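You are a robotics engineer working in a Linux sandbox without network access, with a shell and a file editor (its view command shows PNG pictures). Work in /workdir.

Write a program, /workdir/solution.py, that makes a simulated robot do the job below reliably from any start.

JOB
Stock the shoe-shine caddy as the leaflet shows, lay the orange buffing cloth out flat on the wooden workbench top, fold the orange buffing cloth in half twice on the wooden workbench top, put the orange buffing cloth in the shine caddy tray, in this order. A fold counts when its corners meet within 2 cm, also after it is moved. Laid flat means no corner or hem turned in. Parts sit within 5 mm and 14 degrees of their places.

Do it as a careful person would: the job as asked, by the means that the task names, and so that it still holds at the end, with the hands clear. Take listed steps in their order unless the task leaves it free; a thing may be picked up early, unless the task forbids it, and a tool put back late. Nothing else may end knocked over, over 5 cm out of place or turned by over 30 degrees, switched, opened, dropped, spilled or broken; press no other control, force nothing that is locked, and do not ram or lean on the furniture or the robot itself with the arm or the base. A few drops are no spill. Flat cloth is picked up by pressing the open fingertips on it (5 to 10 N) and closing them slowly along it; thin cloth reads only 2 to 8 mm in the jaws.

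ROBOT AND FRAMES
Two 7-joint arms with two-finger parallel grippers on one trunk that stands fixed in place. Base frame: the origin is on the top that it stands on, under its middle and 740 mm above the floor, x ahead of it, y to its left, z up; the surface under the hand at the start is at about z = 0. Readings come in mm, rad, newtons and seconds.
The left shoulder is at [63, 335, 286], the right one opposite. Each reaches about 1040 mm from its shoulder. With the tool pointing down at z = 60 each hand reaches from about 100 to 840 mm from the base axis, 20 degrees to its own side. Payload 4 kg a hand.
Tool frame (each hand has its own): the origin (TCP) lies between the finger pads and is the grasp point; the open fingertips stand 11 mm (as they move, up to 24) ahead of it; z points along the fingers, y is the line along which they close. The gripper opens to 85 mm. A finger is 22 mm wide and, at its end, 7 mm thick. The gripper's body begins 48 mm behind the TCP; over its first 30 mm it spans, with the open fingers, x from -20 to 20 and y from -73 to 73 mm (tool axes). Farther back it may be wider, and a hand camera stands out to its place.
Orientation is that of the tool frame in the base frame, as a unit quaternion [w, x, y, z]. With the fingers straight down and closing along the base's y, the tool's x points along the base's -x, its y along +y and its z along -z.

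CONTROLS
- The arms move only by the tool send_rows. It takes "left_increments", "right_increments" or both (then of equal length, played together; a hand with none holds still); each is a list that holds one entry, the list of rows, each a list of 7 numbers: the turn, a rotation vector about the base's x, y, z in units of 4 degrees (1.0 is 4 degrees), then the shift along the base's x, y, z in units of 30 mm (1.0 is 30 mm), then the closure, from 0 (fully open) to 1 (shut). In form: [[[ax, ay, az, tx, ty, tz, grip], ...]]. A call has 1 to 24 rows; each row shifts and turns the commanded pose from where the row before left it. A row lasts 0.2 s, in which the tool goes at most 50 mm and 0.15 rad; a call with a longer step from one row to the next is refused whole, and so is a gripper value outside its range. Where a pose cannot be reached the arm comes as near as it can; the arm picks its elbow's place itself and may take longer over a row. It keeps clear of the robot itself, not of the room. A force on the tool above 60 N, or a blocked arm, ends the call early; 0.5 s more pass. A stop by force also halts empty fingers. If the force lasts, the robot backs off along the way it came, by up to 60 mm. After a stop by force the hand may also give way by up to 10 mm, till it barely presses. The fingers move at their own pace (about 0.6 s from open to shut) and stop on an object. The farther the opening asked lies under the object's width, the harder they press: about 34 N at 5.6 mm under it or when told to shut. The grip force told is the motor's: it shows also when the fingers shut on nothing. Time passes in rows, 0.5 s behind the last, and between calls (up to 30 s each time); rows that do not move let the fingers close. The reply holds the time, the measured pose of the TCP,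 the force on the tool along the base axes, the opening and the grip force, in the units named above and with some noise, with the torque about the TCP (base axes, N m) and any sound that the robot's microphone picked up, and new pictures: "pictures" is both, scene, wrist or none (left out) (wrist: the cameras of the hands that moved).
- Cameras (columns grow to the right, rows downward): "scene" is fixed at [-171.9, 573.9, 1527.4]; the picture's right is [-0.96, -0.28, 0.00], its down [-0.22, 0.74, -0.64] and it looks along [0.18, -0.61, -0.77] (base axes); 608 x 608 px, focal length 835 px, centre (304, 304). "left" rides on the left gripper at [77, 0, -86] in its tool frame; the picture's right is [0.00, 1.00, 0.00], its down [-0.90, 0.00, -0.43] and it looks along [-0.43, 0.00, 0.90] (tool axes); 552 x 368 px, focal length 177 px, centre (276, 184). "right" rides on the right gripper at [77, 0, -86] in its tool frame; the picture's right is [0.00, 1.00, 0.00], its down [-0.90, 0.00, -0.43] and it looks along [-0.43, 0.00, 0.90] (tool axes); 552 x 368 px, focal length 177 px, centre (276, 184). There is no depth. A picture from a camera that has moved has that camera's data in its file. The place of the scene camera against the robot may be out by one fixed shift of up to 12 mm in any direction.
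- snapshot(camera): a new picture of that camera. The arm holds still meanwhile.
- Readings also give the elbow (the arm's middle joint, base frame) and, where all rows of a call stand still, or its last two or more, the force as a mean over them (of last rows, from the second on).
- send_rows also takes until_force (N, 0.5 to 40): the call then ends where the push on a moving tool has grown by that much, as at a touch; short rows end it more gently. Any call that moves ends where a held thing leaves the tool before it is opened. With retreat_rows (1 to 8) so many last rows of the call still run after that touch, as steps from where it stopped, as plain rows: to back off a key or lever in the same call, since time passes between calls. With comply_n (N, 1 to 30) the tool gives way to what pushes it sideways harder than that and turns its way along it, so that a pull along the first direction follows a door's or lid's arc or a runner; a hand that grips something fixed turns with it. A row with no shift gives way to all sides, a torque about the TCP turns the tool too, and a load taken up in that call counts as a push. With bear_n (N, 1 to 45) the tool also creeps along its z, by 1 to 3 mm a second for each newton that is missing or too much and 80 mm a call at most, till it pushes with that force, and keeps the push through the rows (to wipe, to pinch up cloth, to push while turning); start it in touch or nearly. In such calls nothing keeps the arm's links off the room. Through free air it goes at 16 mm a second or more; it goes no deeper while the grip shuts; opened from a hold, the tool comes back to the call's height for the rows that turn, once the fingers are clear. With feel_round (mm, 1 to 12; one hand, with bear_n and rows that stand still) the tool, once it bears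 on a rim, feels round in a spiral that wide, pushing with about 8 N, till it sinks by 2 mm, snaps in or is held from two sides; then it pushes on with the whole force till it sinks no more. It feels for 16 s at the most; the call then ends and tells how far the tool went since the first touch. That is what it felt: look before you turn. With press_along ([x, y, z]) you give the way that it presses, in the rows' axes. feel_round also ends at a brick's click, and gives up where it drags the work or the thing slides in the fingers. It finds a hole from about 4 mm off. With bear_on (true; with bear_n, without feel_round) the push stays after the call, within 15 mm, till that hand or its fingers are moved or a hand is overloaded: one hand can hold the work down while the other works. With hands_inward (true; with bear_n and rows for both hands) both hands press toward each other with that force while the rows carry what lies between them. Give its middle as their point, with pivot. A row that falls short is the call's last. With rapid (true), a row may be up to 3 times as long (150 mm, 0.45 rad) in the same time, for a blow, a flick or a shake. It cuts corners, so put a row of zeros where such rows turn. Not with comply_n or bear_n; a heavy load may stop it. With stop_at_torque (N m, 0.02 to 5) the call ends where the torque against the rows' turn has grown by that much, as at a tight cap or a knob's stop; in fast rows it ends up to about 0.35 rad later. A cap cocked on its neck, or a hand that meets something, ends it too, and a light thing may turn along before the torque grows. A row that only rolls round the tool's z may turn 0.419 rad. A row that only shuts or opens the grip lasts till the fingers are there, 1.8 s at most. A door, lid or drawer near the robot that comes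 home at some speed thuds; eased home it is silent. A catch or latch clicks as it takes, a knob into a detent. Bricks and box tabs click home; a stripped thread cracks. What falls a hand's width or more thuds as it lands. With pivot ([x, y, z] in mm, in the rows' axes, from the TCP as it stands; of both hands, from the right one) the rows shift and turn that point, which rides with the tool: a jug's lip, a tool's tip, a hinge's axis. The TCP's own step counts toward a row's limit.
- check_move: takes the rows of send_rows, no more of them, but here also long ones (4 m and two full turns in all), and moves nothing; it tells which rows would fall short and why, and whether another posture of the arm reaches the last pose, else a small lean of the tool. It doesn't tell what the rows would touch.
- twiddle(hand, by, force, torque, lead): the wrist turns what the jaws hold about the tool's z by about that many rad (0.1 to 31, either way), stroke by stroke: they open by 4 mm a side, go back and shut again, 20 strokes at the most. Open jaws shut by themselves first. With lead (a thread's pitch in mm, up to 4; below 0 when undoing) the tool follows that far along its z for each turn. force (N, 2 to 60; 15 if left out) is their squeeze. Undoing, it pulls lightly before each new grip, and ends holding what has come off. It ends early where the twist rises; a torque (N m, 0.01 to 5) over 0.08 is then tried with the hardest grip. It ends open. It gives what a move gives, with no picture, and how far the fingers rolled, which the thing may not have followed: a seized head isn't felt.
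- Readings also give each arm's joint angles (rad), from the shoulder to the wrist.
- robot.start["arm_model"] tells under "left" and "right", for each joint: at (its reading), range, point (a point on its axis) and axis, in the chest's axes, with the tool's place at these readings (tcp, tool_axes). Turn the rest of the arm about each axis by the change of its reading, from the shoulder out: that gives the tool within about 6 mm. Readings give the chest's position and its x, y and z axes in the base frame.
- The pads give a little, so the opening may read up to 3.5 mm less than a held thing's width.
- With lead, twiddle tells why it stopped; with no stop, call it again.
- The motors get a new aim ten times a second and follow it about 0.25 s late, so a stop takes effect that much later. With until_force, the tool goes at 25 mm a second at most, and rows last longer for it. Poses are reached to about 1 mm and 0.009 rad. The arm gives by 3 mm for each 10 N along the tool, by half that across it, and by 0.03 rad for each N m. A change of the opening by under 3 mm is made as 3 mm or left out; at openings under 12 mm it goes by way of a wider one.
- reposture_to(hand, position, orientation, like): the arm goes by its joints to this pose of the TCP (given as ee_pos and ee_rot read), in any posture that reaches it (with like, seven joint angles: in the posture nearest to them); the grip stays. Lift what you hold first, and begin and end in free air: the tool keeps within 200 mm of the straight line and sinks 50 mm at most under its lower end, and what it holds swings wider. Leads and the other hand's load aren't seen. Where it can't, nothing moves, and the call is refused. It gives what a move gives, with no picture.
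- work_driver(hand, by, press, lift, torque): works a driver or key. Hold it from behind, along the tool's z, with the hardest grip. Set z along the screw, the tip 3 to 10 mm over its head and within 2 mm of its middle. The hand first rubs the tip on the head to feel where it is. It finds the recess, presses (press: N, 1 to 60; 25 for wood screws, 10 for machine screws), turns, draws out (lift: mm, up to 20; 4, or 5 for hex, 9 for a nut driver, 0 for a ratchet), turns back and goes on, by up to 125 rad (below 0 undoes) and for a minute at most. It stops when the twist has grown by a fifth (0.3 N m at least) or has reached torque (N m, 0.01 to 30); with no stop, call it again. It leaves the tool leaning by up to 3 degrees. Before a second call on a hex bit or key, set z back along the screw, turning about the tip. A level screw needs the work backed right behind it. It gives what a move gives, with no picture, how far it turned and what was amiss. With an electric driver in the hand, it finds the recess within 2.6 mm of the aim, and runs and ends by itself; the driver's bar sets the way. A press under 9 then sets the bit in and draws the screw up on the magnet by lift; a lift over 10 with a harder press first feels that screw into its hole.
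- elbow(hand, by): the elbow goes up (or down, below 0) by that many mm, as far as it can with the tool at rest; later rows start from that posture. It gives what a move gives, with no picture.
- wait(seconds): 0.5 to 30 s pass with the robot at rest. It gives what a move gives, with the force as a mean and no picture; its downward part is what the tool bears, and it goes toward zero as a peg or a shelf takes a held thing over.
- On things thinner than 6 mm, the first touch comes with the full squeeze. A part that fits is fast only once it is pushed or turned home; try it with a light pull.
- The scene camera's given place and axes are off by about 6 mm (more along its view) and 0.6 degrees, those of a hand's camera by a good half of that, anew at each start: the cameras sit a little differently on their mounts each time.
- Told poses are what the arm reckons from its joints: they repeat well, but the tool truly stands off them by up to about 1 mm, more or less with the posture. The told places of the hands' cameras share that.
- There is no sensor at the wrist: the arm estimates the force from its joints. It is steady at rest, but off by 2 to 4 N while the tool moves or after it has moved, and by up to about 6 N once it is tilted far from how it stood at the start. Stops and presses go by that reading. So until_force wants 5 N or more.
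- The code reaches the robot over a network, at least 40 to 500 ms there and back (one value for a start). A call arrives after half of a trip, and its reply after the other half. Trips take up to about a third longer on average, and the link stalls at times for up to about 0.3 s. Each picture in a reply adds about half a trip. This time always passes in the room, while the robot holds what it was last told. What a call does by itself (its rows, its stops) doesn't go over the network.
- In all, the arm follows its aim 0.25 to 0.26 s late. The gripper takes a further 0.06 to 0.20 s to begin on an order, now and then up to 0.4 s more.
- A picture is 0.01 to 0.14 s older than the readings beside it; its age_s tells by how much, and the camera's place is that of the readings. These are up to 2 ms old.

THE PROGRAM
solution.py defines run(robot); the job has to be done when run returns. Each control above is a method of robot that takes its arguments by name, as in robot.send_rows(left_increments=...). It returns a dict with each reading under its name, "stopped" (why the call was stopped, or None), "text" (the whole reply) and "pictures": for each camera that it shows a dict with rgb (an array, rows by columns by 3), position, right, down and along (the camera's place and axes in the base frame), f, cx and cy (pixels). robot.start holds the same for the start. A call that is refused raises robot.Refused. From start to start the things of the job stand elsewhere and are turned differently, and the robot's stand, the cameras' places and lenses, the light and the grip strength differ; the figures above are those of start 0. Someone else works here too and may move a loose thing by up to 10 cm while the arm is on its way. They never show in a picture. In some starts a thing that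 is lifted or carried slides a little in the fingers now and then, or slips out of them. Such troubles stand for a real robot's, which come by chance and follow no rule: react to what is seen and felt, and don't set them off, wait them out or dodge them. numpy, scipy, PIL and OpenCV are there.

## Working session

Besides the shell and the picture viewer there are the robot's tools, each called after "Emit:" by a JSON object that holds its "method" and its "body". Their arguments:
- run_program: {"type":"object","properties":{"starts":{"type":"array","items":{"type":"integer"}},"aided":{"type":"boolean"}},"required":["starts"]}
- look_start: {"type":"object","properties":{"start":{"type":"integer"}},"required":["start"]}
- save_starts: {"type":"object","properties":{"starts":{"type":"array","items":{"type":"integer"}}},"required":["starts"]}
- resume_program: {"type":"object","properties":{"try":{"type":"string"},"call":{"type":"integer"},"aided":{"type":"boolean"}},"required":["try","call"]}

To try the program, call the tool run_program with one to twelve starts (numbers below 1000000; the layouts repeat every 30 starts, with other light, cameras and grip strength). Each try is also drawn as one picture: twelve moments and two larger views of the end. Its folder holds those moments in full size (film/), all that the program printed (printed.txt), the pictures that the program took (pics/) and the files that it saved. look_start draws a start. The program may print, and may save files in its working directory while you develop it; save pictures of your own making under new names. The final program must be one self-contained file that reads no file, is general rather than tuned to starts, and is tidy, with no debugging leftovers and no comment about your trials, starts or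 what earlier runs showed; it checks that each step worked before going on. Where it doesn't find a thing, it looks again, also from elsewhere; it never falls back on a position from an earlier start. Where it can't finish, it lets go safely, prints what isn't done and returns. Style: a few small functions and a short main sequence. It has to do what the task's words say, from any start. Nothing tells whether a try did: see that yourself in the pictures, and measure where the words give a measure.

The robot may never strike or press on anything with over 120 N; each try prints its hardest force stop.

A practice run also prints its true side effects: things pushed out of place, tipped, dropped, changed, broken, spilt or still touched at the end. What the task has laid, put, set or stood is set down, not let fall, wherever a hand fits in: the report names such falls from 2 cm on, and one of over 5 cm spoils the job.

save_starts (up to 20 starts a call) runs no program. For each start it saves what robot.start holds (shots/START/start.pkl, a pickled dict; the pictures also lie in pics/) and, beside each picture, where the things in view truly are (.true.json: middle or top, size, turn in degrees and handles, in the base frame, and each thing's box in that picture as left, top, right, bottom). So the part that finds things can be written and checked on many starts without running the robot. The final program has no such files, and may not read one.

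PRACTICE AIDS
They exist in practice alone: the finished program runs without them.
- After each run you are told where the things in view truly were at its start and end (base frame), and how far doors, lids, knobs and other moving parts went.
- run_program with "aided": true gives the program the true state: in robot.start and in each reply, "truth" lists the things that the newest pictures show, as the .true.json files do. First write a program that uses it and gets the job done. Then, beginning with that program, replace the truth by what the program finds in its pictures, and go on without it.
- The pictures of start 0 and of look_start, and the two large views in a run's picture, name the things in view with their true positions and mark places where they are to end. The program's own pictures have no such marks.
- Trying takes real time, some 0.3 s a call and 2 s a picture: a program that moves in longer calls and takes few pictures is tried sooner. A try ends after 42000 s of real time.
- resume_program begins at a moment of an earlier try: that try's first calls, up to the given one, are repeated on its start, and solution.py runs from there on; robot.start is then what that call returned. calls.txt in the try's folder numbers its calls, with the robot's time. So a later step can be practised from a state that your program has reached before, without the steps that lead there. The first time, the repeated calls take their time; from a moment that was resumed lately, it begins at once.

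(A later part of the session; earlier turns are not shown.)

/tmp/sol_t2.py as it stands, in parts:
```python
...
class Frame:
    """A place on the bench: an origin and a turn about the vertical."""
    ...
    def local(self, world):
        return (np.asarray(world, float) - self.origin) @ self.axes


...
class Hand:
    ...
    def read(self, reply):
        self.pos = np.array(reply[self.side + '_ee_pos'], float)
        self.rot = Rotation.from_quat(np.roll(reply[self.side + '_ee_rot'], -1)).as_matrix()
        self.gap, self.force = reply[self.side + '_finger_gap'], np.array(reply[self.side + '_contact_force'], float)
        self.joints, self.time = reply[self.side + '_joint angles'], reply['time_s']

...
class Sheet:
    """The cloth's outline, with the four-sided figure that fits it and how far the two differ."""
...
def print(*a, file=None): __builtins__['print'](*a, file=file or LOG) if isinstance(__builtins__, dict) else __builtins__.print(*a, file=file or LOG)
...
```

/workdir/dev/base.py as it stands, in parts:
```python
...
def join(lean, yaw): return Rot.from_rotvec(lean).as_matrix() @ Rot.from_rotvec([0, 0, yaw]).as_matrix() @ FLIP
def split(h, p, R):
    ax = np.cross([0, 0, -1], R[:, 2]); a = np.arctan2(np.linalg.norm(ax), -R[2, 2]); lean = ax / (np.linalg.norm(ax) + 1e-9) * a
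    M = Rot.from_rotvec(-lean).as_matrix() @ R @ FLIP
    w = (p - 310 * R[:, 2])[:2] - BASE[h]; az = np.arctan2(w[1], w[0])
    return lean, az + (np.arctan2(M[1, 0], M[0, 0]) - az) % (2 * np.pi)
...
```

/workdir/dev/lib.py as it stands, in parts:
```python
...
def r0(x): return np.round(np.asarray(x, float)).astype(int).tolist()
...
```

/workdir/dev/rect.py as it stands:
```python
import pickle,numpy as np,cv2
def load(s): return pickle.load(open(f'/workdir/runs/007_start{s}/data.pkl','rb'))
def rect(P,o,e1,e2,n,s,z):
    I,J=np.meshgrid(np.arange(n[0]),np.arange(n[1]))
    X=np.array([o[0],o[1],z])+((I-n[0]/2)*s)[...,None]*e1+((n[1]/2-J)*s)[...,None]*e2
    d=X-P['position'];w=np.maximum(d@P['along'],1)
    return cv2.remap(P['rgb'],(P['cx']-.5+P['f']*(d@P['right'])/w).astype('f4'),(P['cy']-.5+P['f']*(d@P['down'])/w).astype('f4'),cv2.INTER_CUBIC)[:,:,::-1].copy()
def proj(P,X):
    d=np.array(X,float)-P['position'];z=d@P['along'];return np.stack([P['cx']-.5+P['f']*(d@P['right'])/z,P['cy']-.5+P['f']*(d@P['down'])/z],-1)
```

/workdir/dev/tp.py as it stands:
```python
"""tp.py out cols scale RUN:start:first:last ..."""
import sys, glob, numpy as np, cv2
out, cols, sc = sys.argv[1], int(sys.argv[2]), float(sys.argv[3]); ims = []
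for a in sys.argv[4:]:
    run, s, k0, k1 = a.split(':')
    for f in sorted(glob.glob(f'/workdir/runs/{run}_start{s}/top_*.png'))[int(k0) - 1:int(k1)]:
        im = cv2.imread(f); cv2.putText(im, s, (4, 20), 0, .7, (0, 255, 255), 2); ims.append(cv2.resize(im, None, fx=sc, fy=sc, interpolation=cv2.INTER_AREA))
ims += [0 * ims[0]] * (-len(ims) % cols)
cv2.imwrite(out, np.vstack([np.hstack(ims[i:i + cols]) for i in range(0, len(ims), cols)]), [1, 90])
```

View /tmp/a.png

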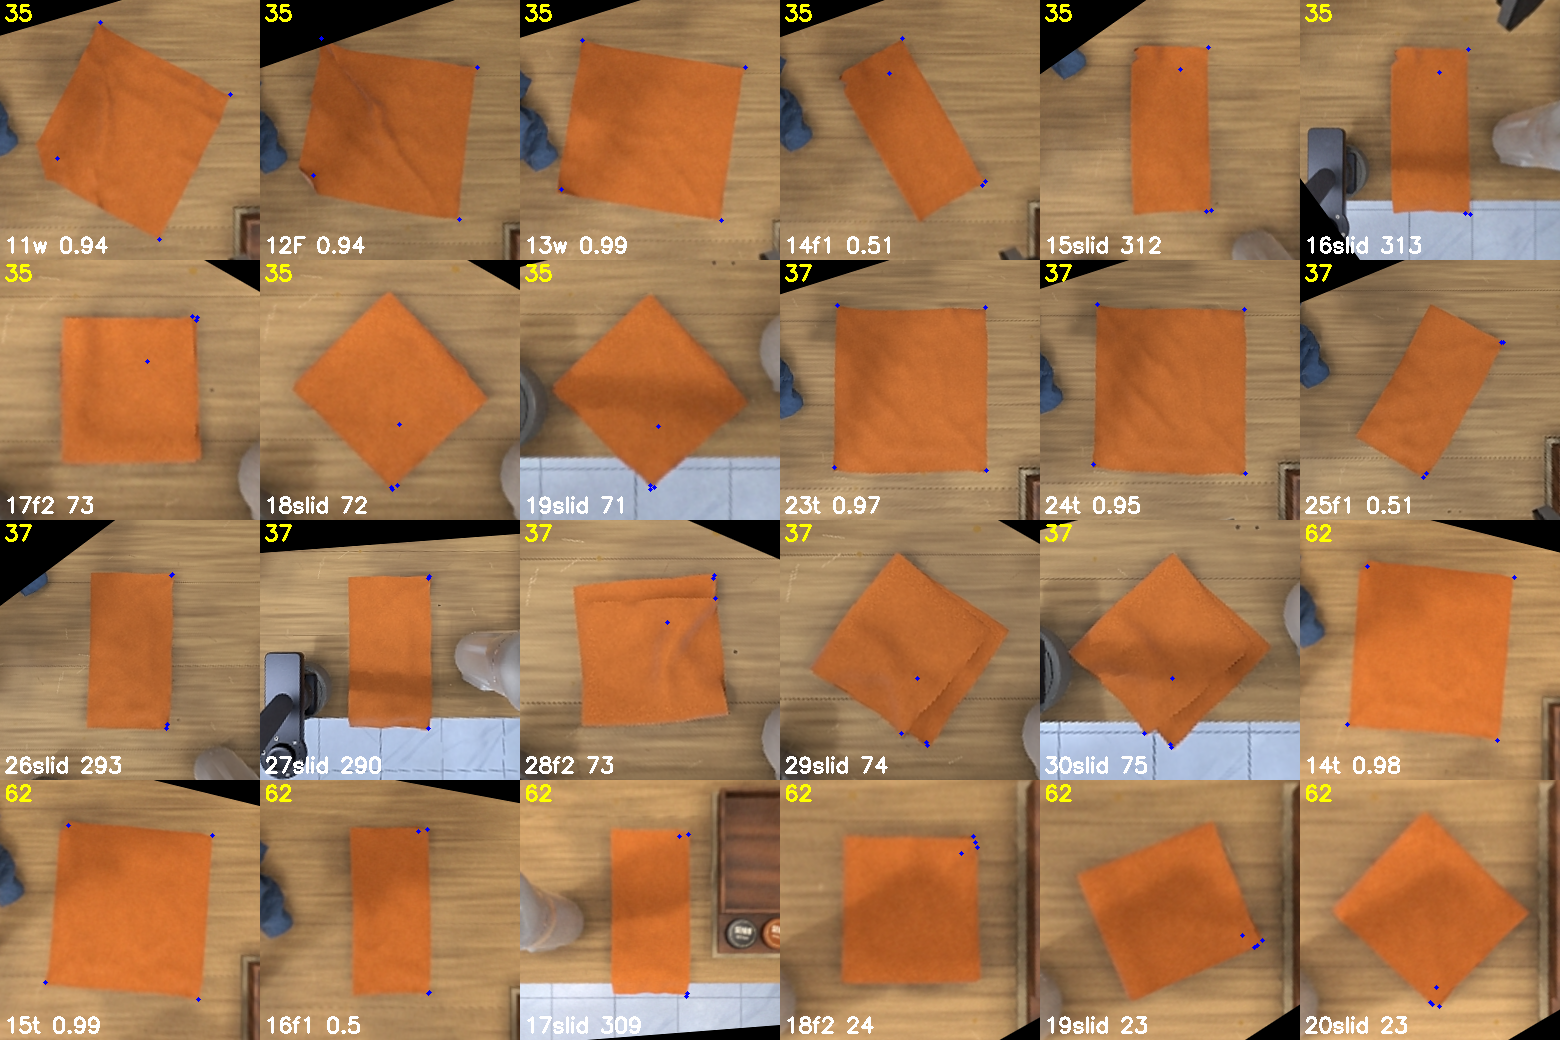

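```bash
cd /workdir/dev; cat > a58.py <<'E'
from lib import *
for R in sys.argv[1:]:
  for d in sorted(glob.glob(f'/workdir/runs/{R}_start*')):
    try: D=pickle.load(open(d+'/data.pkl','rb'))[0]
    except Exception: continue
    E=[e for e in D if 'how' in e or e.get('stage') in('grip',) or e['tag']=='hang']
    for i,e in enumerate(E):
        if e['tag']=='f1':
            p=[x for x in E[:i] if x['tag']=='flat'][-1]; h=[x for x in E[:i] if x['tag']=='hang'][-1]
            L=Frame(*h['lane']).local(h['K']); S=Sheet(p['ring']); K=p['K']
            j=np.linalg.norm((K[:,None]-S.corners)[...,:2],axis=2).argmin(1)
            lower=[k for k in range(4) if L[k,0]==max(L[m,0] for m in range(4) if L[m,1]*L[k,1]>0)]
            nxt=list(takewhile(lambda x:x['tag']!='flat',E[i+1:]))
            g=[x for x in nxt if x.get('stage')=='grip']; f2=[x for x in nxt if x['tag']=='f2']; f3=[x for x in nxt if x['tag']=='f3']
            mov=[k for k in range(4) if f2 and np.linalg.norm(g[0]['K'][k]-f2[0]['K'][k])>150]
            def off(x,k): C=Sheet(x['ring']).corners; return round(np.linalg.norm((C-x['K'][k])[:,:2],axis=1).min())
            def sp(x,n): return round(max(np.linalg.norm((a-b)[:n]) for a,b in combinations(x['K'],2)))
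            print(R[1:],d.split('start')[1],p['open'],r0(S.lacking.max()),' | '.join(f"{'L' if k in lower else 'U'}{'m' if k in mov else 's'} z{K[k,2]:.0f} b{S.blunt[j[k]]:.0f} o{off(p,k)}>{off(e,k)}z{e['K'][k,2]:.0f}>{off(f2[0],k) if f2 else '-'}" for k in sorted(range(4),key=lambda k:(k in lower,k in mov))),*[f"{sp(x[0],2)}/{sp(x[0],3)}" for x in (f2,f3) if x])
E
python3 a58.py 057 058
```

```text
57 32 0.98 9 Us z4 b3 o2>2z5>2 | Um z9 b2 o4>1z9>85 | Ls z3 b1 o3>5z1>7 | Lm z1 b6 o3>3z2>2 83/83 111/112
57 33 0.99 5 Us z2 b2 o4>1z5>11 | Um z6 b3 o1>0z8>3 | Ls z13 b2 o1>5z1>8 | Lm z1 b6 o2>5z2>9 15/18 9/13
57 34 0.98 7 Us z2 b4 o4>8z19>2 | Um z4 b4 o5>4z8>5 | Ls z1 b5 o1>13z12>6 | Lm z6 b2 o4>7z1>5 10/15 7/13
57 36 0.98 10 Us z6 b3 o5>5z10>7 | Um z5 b4 o5>6z11>3 | Ls z2 b2 o2>5z4>6 | Lm z1 b4 o3>2z5>4 6/8 4/9
57 42 1.0 6 Us z1 b3 o3>2z3>5 | Um z3 b3 o5>2z6>10 | Ls z1 b4 o2>4z2>7 | Ls z1 b5 o6>3z2>49 196/197
57 8 0.98 7 Us z1 b5 o4>4z3>11 | Um z1 b8 o4>6z4>5 | Ls z1 b6 o3>4z1>11 | Lm z11 b4 o3>3z1>2 10/16 8/12
58 35 0.99 6 Us z3 b1 o5>3z1>2 | Um z6 b1 o5>2z10>4 | Ls z26 b5 o11>67z1>69 | Lm z2 b4 o5>8z4>5 73/73 199/199
58 37 0.95 12 Us z1 b5 o2>3z11>1 | Um z11 b6 o9>12z13>72 | Ls z1 b6 o3>7z8>3 | Lm z7 b2 o7>8z1>26 73/73 286/286
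58 43 0.97 11 Us z6 b1 o7>6z7>7 | Um z7 b7 o6>5z11>3 | Ls z1 b3 o4>6z5>3 | Lm z5 b3 o2>8z1>10 9/15 10/14
58 44 0.97 7 Us z3 b5 o4>3z3>3 | Um z7 b4 o2>3z9>5 | Ls z2 b4 o5>3z1>2 | Lm z2 b5 o1>2z1>3 7/10 7/12
58 45 0.98 8 Us z1 b9 o9>15z3>20 | Um z1 b5 o3>4z7>4 | Ls z6 b5 o2>3z3>8 | Lm z1 b3 o3>6z4>9 16/24 7/7
58 45 0.98 7 Us z1 b7 o5>5z3>4 | Um z1 b8 o5>33z14>14 | Ls z4 b8 o2>5z3>7 | Lm z1 b6 o1>6z17>4 15/18 9/14
58 46 0.99 7 Us z5 b6 o4>2z13>4 | Um z3 b4 o1>4z17>4 | Ls z14 b4 o6>1z1>2 | Lm z1 b9 o6>7z14>14 13/14 17/18
58 47 0.97 9 Us z4 b7 o1>1z5>5 | Um z1 b3 o4>5z7>5 | Ls z1 b5 o3>7z3>11 | Lm z5 b2 o3>4z1>2 10/13 8/12
58 47 0.99 7 Us z1 b5 o6>3z11>- | Us z1 b5 o3>3z10>- | Ls z14 b6 o8>20z1>- | Ls z1 b5 o4>9z3>-
58 48 0.98 6 Us z5 b1 o2>2z13>1 | Um z2 b5 o3>5z5>5 | Ls z8 b7 o5>6z1>1 | Lm z1 b3 o1>4z1>5 6/10 11/15
58 52 0.99 7 Us z1 b6 o2>3z1>3 | Um z8 b4 o3>1z12>2 | Ls z1 b6 o5>5z1>3 | Lm z1 b7 o3>10z10>11 10/13 3/6
58 54 0.97 13 Us z1 b2 o12>3z5>13 | Um z1 b9 o1>4z7>3 | Ls z9 b2 o4>2z1>11 | Lm z2 b7 o3>10z5>6 14/16 12/18
58 59 0.98 7 Us z7 b2 o3>2z16>32 | Um z14 b3 o5>6z17>59 | Ls z8 b2 o6>2z4>33 | Lm z5 b2 o2>25z1>69 56/79
58 62 0.99 5 Us z1 b6 o2>5z14>10 | Um z3 b5 o7>6z5>3 | Ls z1 b11 o16>20z9>23 | Lm z8 b1 o6>3z1>5 22/24 24/24
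58 62 0.96 12 Us z7 b4 o1>3z12>- | Us z1 b5 o7>11z2>- | Ls z9 b7 o9>11z1>- | Ls z2 b8 o7>5z5>-
```

```bash
cd /workdir/dev; python3 tp.py /tmp/a.jpg 9 0.8 058:37:3:22 058:43:3:19 058:46:3:15 058:59:3:12 058:35:4:6
```

```text
(no output)
```

View /tmp/a.jpg

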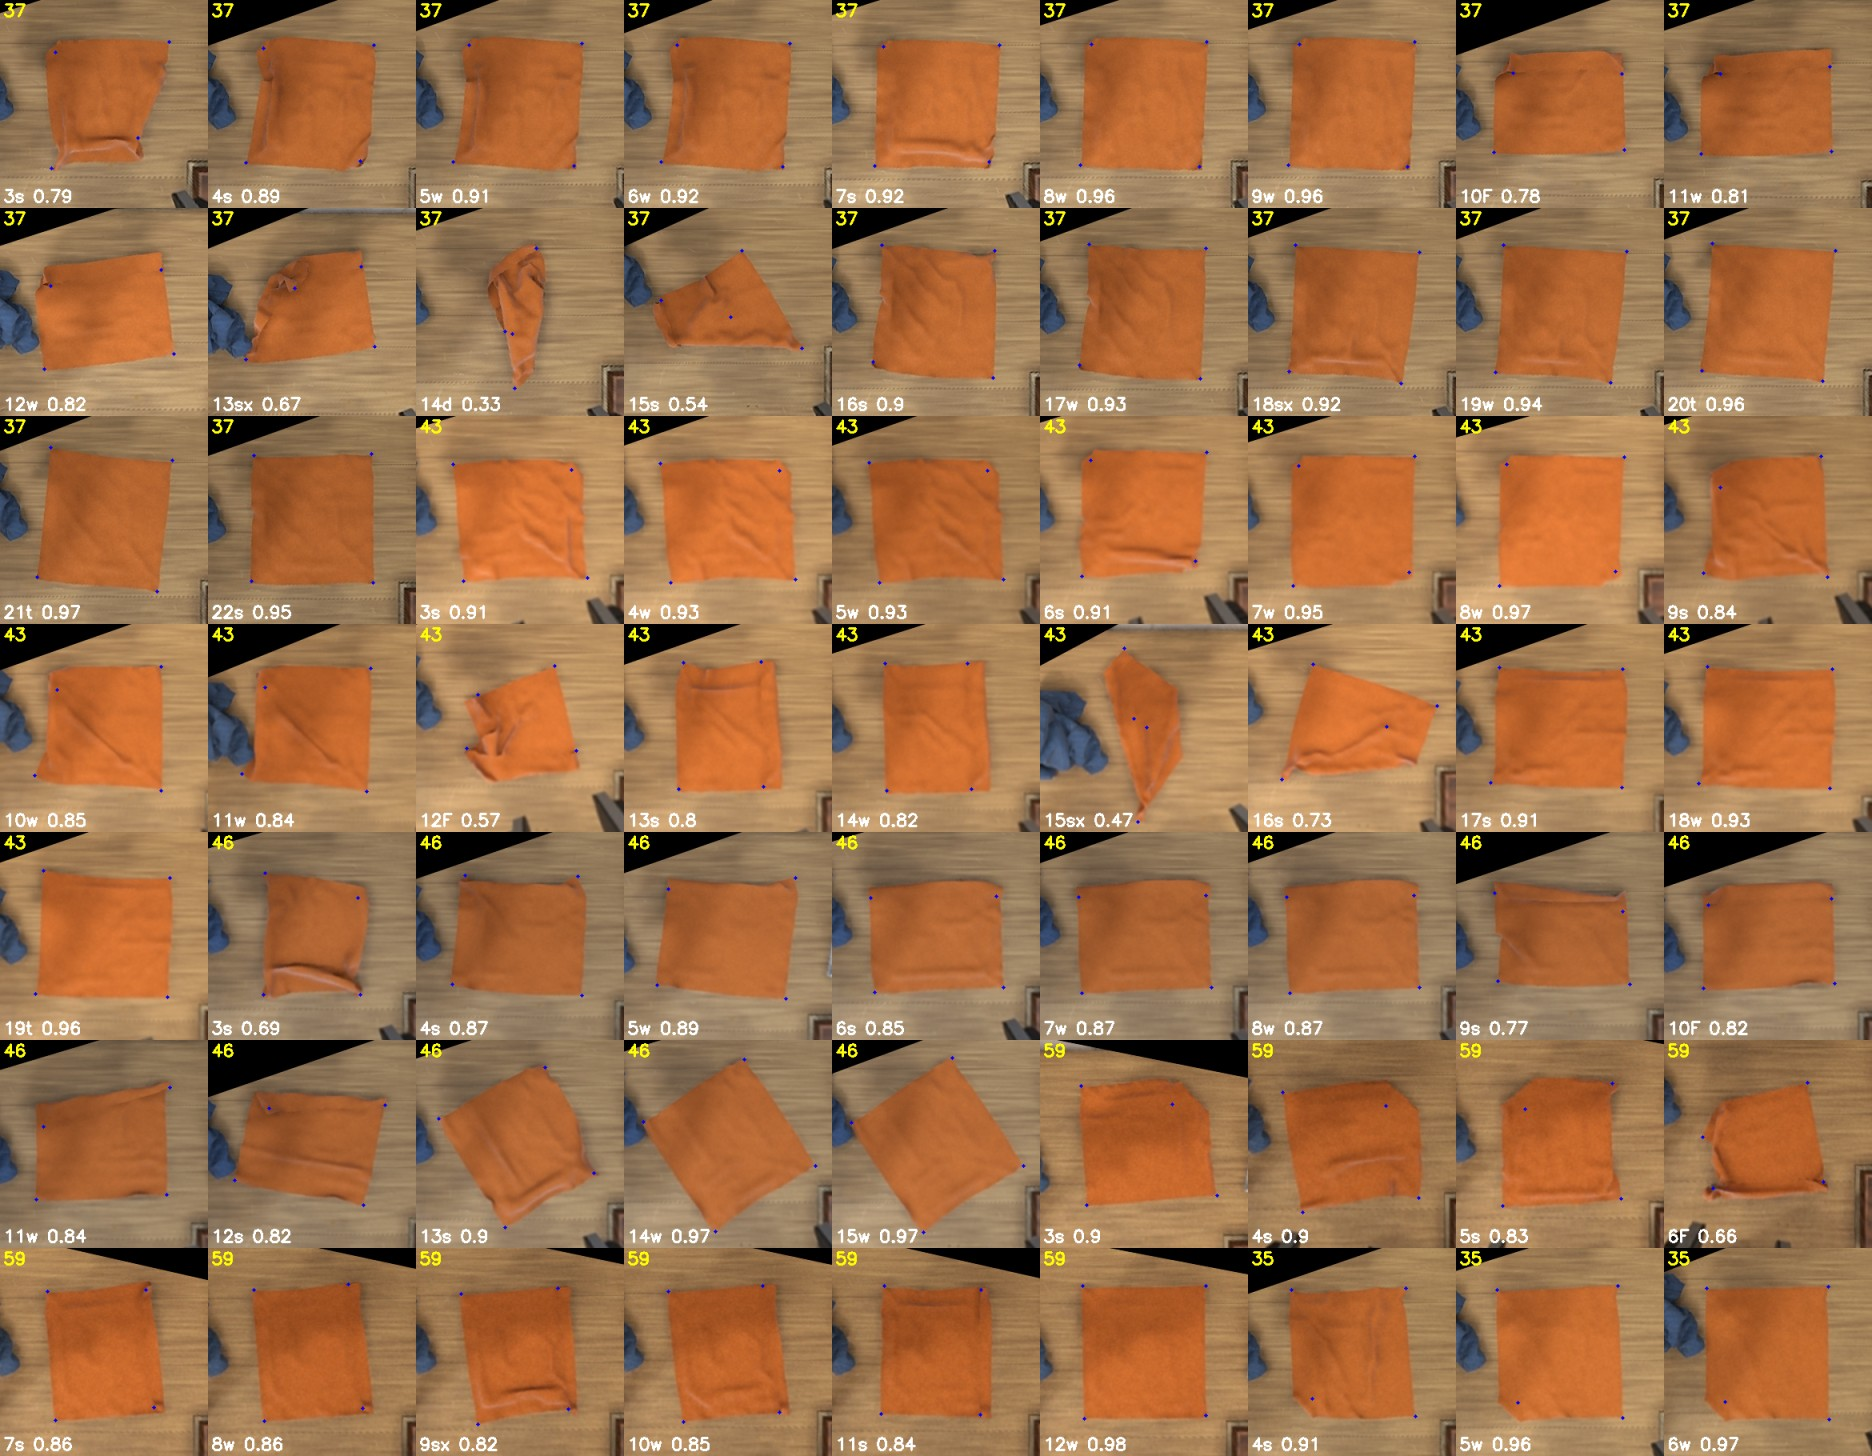

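```bash
cd /workdir/dev; cat > a59.py <<'E'
from lib import *
from collections import Counter
def state(e,k):
    K=e['K'][k]; ring=e['ring']; d=cv2.pointPolygonTest(ring[:,:2].astype('f4'),(float(K[0]),float(K[1])),True)
    if d<6: return 'ok' if K[2]<12 else 'up'
    return ('U' if K[2]<2.5 else 'T')+('b' if d>45 else '')
C=Counter(); rows=[]
for R in sys.argv[1:]:
  for d in sorted(glob.glob(f'/workdir/runs/{R}_start*')):
    try: D=pickle.load(open(d+'/data.pkl','rb'))[0]
    except Exception: continue
    prev=None;c=None;lastheld=[]
    for i,e in enumerate(D):
        if e['tag']=='carry': c=e
        if e['tag']=='hang': h=e
        if e['tag']=='flat':
            if e['how'] in 'sFd' and prev is not None:
                dist=np.linalg.norm(h['K'][:,None]-h['tips'],axis=2).min(1); held=[k for k in range(4) if dist[k]<55]
                after=e
                for x in D[i+1:]:
                    if x['tag']=='carry': break
                    if x['tag']=='flat': after=x
                if len(held)==2 and (held[0]-held[1])%2 and min(h['gaps'])>0.6 and e['how']!='d':
                    for k in range(4):
                        C[e['how'],'held' if k in held else 'trail',state(prev,k),state(e,k),state(after,k)]+=1
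                        if k in held and e['how']=='s' and state(prev,k) in('ok','up'): rows.append((state(after,k),k%2,round(dist[k]),r0(Frame(*h['lane']).axes.T@(h['K'][k]-h['tips'][np.linalg.norm(h['tips']-h['K'][k],axis=1).argmin()]))))
            prev=e
for kind in 'sF':
  for role in('held','trail'):
    for b in('ok','up','T','Tb','U','Ub'):
        x={f'{k[3]}>{k[4]}':v for k,v in sorted(C.items(),key=lambda kv:-kv[1]) if k[:3]==(kind,role,b)}
        if x: print(kind,role,b,sum(x.values()),x)
print([r for r in rows if r[0] not in('ok','up')])
E
python3 a59.py 057 058
```

```text
s held ok 171 {'ok>ok': 147, 'up>ok': 8, 'T>T': 4, 'ok>U': 3, 'up>up': 3, 'T>ok': 2, 'U>U': 2, 'T>U': 1, 'U>ok': 1}
s held up 40 {'ok>ok': 17, 'up>up': 13, 'up>ok': 4, 'T>T': 2, 'T>up': 1, 'ok>up': 1, 'U>U': 1, 'Tb>Tb': 1}
s held T 20 {'T>T': 7, 'Tb>Tb': 3, 'U>U': 3, 'T>U': 2, 'ok>ok': 2, 'up>up': 2, 'U>T': 1}
s held U 21 {'ok>ok': 9, 'U>U': 8, 'T>T': 2, 'T>U': 1, 'U>ok': 1}
s trail ok 140 {'ok>ok': 111, 'up>up': 10, 'U>U': 8, 'T>T': 3, 'up>ok': 1, 'Tb>Tb': 1, 'T>ok': 1, 'Ub>Ub': 1, 'T>up': 1, 'ok>up': 1, 'U>T': 1, 'U>ok': 1}
s trail up 21 {'up>up': 11, 'ok>ok': 6, 'T>T': 2, 'U>U': 1, 'ok>up': 1}
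s trail T 27 {'ok>ok': 17, 'T>T': 6, 'U>U': 2, 'up>up': 1, 'Tb>Tb': 1}
s trail Tb 7 {'ok>ok': 4, 'U>U': 2, 'up>up': 1}
s trail U 46 {'U>U': 19, 'ok>ok': 18, 'ok>U': 2, 'up>up': 2, 'up>ok': 1, 'U>ok': 1, 'T>T': 1, 'U>T': 1, 'ok>up': 1}
s trail Ub 11 {'ok>ok': 6, 'U>U': 3, 'up>up': 1, 'T>up': 1}
F held ok 23 {'up>up': 8, 'T>T': 6, 'ok>ok': 5, 'T>ok': 3, 'up>Tb': 1}
F held up 3 {'T>T': 2, 'T>up': 1}
F trail ok 16 {'ok>ok': 13, 'up>up': 3}
F trail up 2 {'ok>ok': 2}
F trail T 1 {'T>up': 1}
F trail U 7 {'T>up': 2, 'T>T': 2, 'ok>ok': 2, 'up>T': 1}
[('T', 1, 31, [0, 1, 31]), ('U', 0, 14, [8, 9, -8]), ('T', 1, 28, [3, 26, -10]), ('U', 1, 22, [16, -14, -4]), ('T', 1, 5, [1, -2, -4]), ('U', 1, 33, [13, -11, -28]), ('Tb', 0, 53, [21, -47, 11]), ('U', 1, 34, [-4, 13, -31]), ('U', 1, 30, [3, -2, -30]), ('T', 1, 18, [9, 10, 12]), ('T', 0, 23, [11, -6, 19]), ('T', 1, 30, [-3, -7, -29]), ('U', 0, 54, [-26, 35, -32]), ('U', 1, 22, [19, -10, -7])]
```

```bash
cd /workdir/dev; cat > a60.py <<'E'
from lib import *
exec(open('a59.py').read().split('C=Counter()')[0])
for R in sys.argv[1:]:
  for d in sorted(glob.glob(f'/workdir/runs/{R}_start*')):
    try: D=pickle.load(open(d+'/data.pkl','rb'))[0]
    except Exception: continue
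    E=[e for e in D if 'how' in e]; out=[]
    for i,e in enumerate(E):
        if e['tag']=='flat':
            if e['how'] not in 'wt': kind=e['how']
            if i+1==len(E) or E[i+1]['how'] not in ('w','t'):
                st=''.join({'ok':'.','up':'^','U':'u','Ub':'U','T':'t','Tb':'T'}[state(e,k)] for k in range(4)); S=Sheet(e['ring'])
                out.append(f"{kind}{e['open']*100:.0f}"+(st if e['open']>0.6 else '')+(f"(#{i+1} l{S.lacking.max():.0f} b{S.blunt.max():.0f} r{S.ragged.max():.0f})" if set(st)<=set('.^') and e['open']>0.75 else ''))
        elif e['tag']=='f1': out.append('FOLD\n    ')
    print(d.split('start')[1],*out)
E
python3 a60.py 058
```

```text
35 d35 s52 sx50 s97...u s95...u s94...u F99...^(#13 l6 b5 r4) FOLD
     d27 d34 s45 s86.u.^ s85...^(#27 l45 b6 r8) s77.t.^ F36 s51 s62..Tt s93....(#34 l28 b14 r11) s92.u.. s87....(#39 l38 b6 r6)
37 d29 d46 s79...u s92.^..(#6 l20 b15 r10) s96.^..(#9 l11 b17 r12) F82...t sx67..^T d33 s54 s93...^(#17 l21 b8 r15) sx97....(#21 l14 b6 r4) s95....(#24 l12 b6 r5) FOLD
     d43 s62u..^
43 d32 s61uTU. s93.u.. s97.u.u s84u... F57 s82.^..(#14 l55 b7 r4) sx47 s73.U.^ s97....(#21 l11 b7 r5) FOLD
    
44 d36 s67.... s87..^.(#5 l58 b17 r25) s83....(#8 l43 b18 r19) s97....(#11 l7 b5 r4) FOLD
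     d22 d35 s38 s66^..u s76...u s65.... s63.... s75u..u sx76u^.u sx78...u F79.^tt s97.^.t
45 d27 d38 s62...T s76...u s98....(#8 l8 b9 r6) FOLD
     d32 s52 sx53 sx50 s47 s54 s88...u s92..t. s98....(#29 l7 b8 r6) FOLD
    
46 d39 s47 s69t.^. s89....(#5 l45 b8 r15) s87.u.. s77.u.. F84^..t s82^..u s99...^(#17 l7 b9 r7) FOLD
    
47 d34 s56 s97....(#7 l9 b7 r5) FOLD
     d44 s92.u.. sx90.u.. s93.u.. F80.t^. sx78.^..(#30 l66 b13 r17) s88.^^.(#32 l30 b9 r17) s99.^..(#37 l7 b6 r4) FOLD
     s94.t..
48 d48 s76....(#3 l74 b15 r22) s97....(#6 l7 b17 r12) s98....(#10 l6 b7 r4) FOLD
     d44 d33 s55 s94^^.u s95^..u s80^..t F89t..^ s83^t.^ s77t^.^
52 d32 s43 s93....(#4 l31 b8 r23) sx89....(#7 l43 b10 r17) s99....(#11 l7 b7 r5) FOLD
     d27 d25 D33 s55 sx52 s53 s86.^.^(#27 l39 b13 r9) s35 sx34 s25 d37 s77.T^. s90.u.t Fx83^u.u sx93^u.u sx89^u.u
54 d36 s50 sx51 s49 s49 s50 s50 s49 s52 s48 s44 s63.^.. s97....(#18 l13 b8 r14) s97....(#21 l13 b9 r10) FOLD
    
59 d36 s67.^.U s90...U s90...u s83...u F66.^^. s86..t. sx85....(#10 l40 b6 r7) s98..^.(#12 l7 b3 r3) FOLD
     d27 d37 s37 s36 s37 s39 s38 s39 s41 s39 s42 s41 s38 s42 s38
62 d43 sx45 s62..u. s78..uu sx73^..u s82....(#9 l49 b17 r11) s99....(#15 l5 b11 r8) FOLD
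     d41 s48 s54 s56 s56 s92.^..(#30 l23 b16 r13) s96....(#34 l12 b8 r6) FOLD
     sx48
```

```bash
cd /workdir/dev; python3 tp.py /tmp/a.jpg 9 0.75 058:59:13:24 058:54:1:12 058:44:3:8 058:44:22:27
```

```text
(no output)
```

View /tmp/a.jpg

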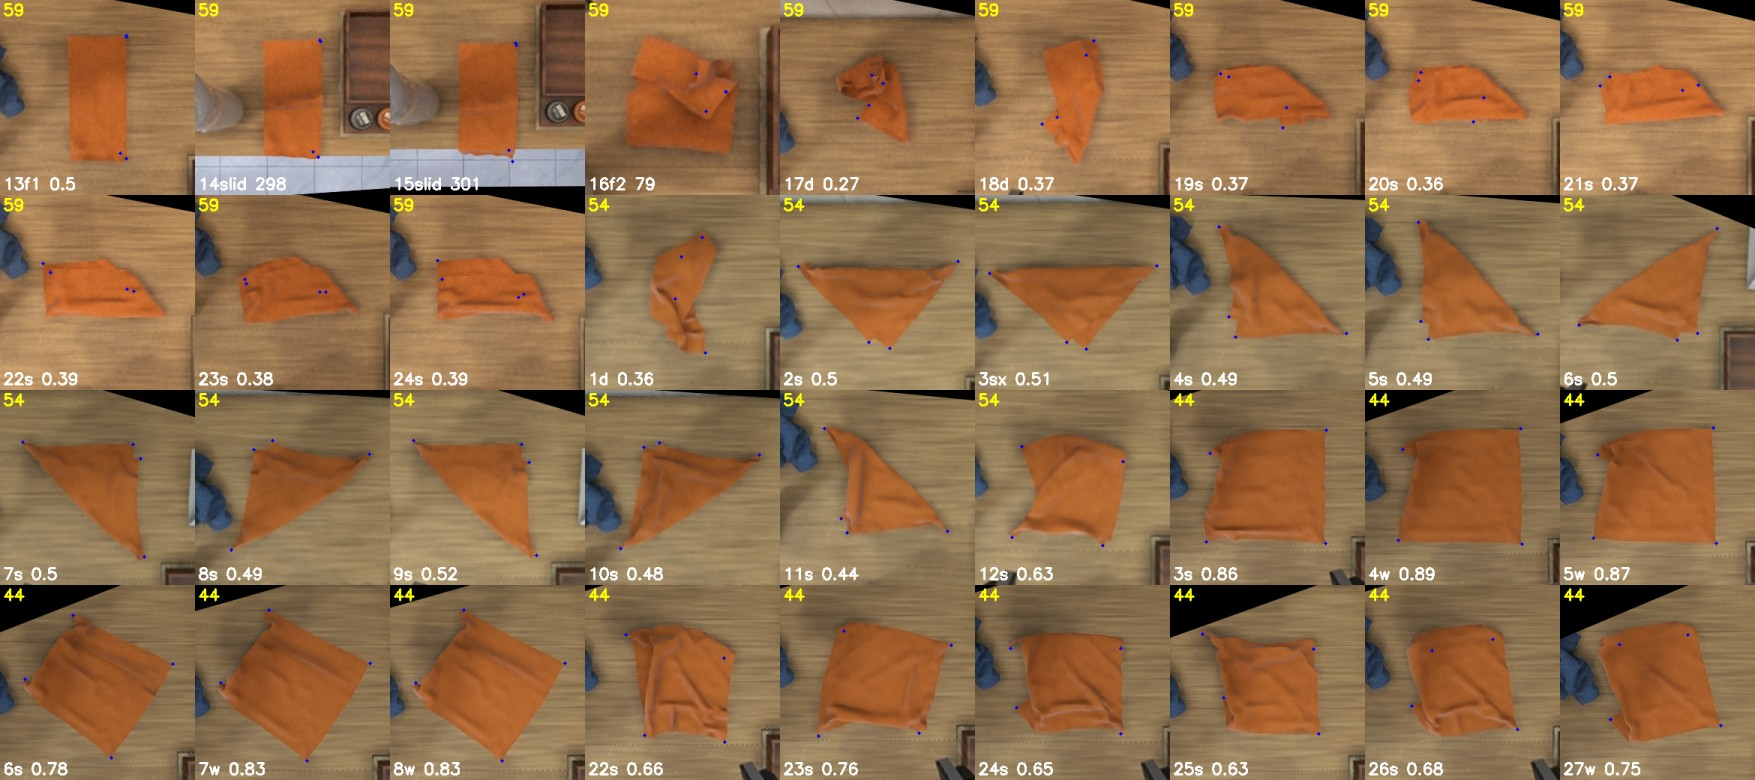

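```bash
cd /workdir; wc -l dev/p*.py; cat dev/mka.sh dev/mk.sh
```

```text
   18 dev/p0_head.py
  177 dev/p1_view.py
  291 dev/p2_arm.py
  352 dev/p3_find.py
  233 dev/p4_stock.py
   59 dev/p4b_leaflet.py
  666 dev/p5_cloth.py
   45 dev/p6_main.py
   13 dev/pics.py
 1854 total
cd /workdir/dev; ./mk.sh p0_head p1_view p2_arm p3_find p4_stock p4b_leaflet p5_cloth p6_main x_spy x_note x_all
#!/bin/bash
cd /workdir/dev; F=""; for f in "$@"; do F="$F $f.py"; done; cat $F > ../solution.py; python3 -m py_compile ../solution.py; date
```

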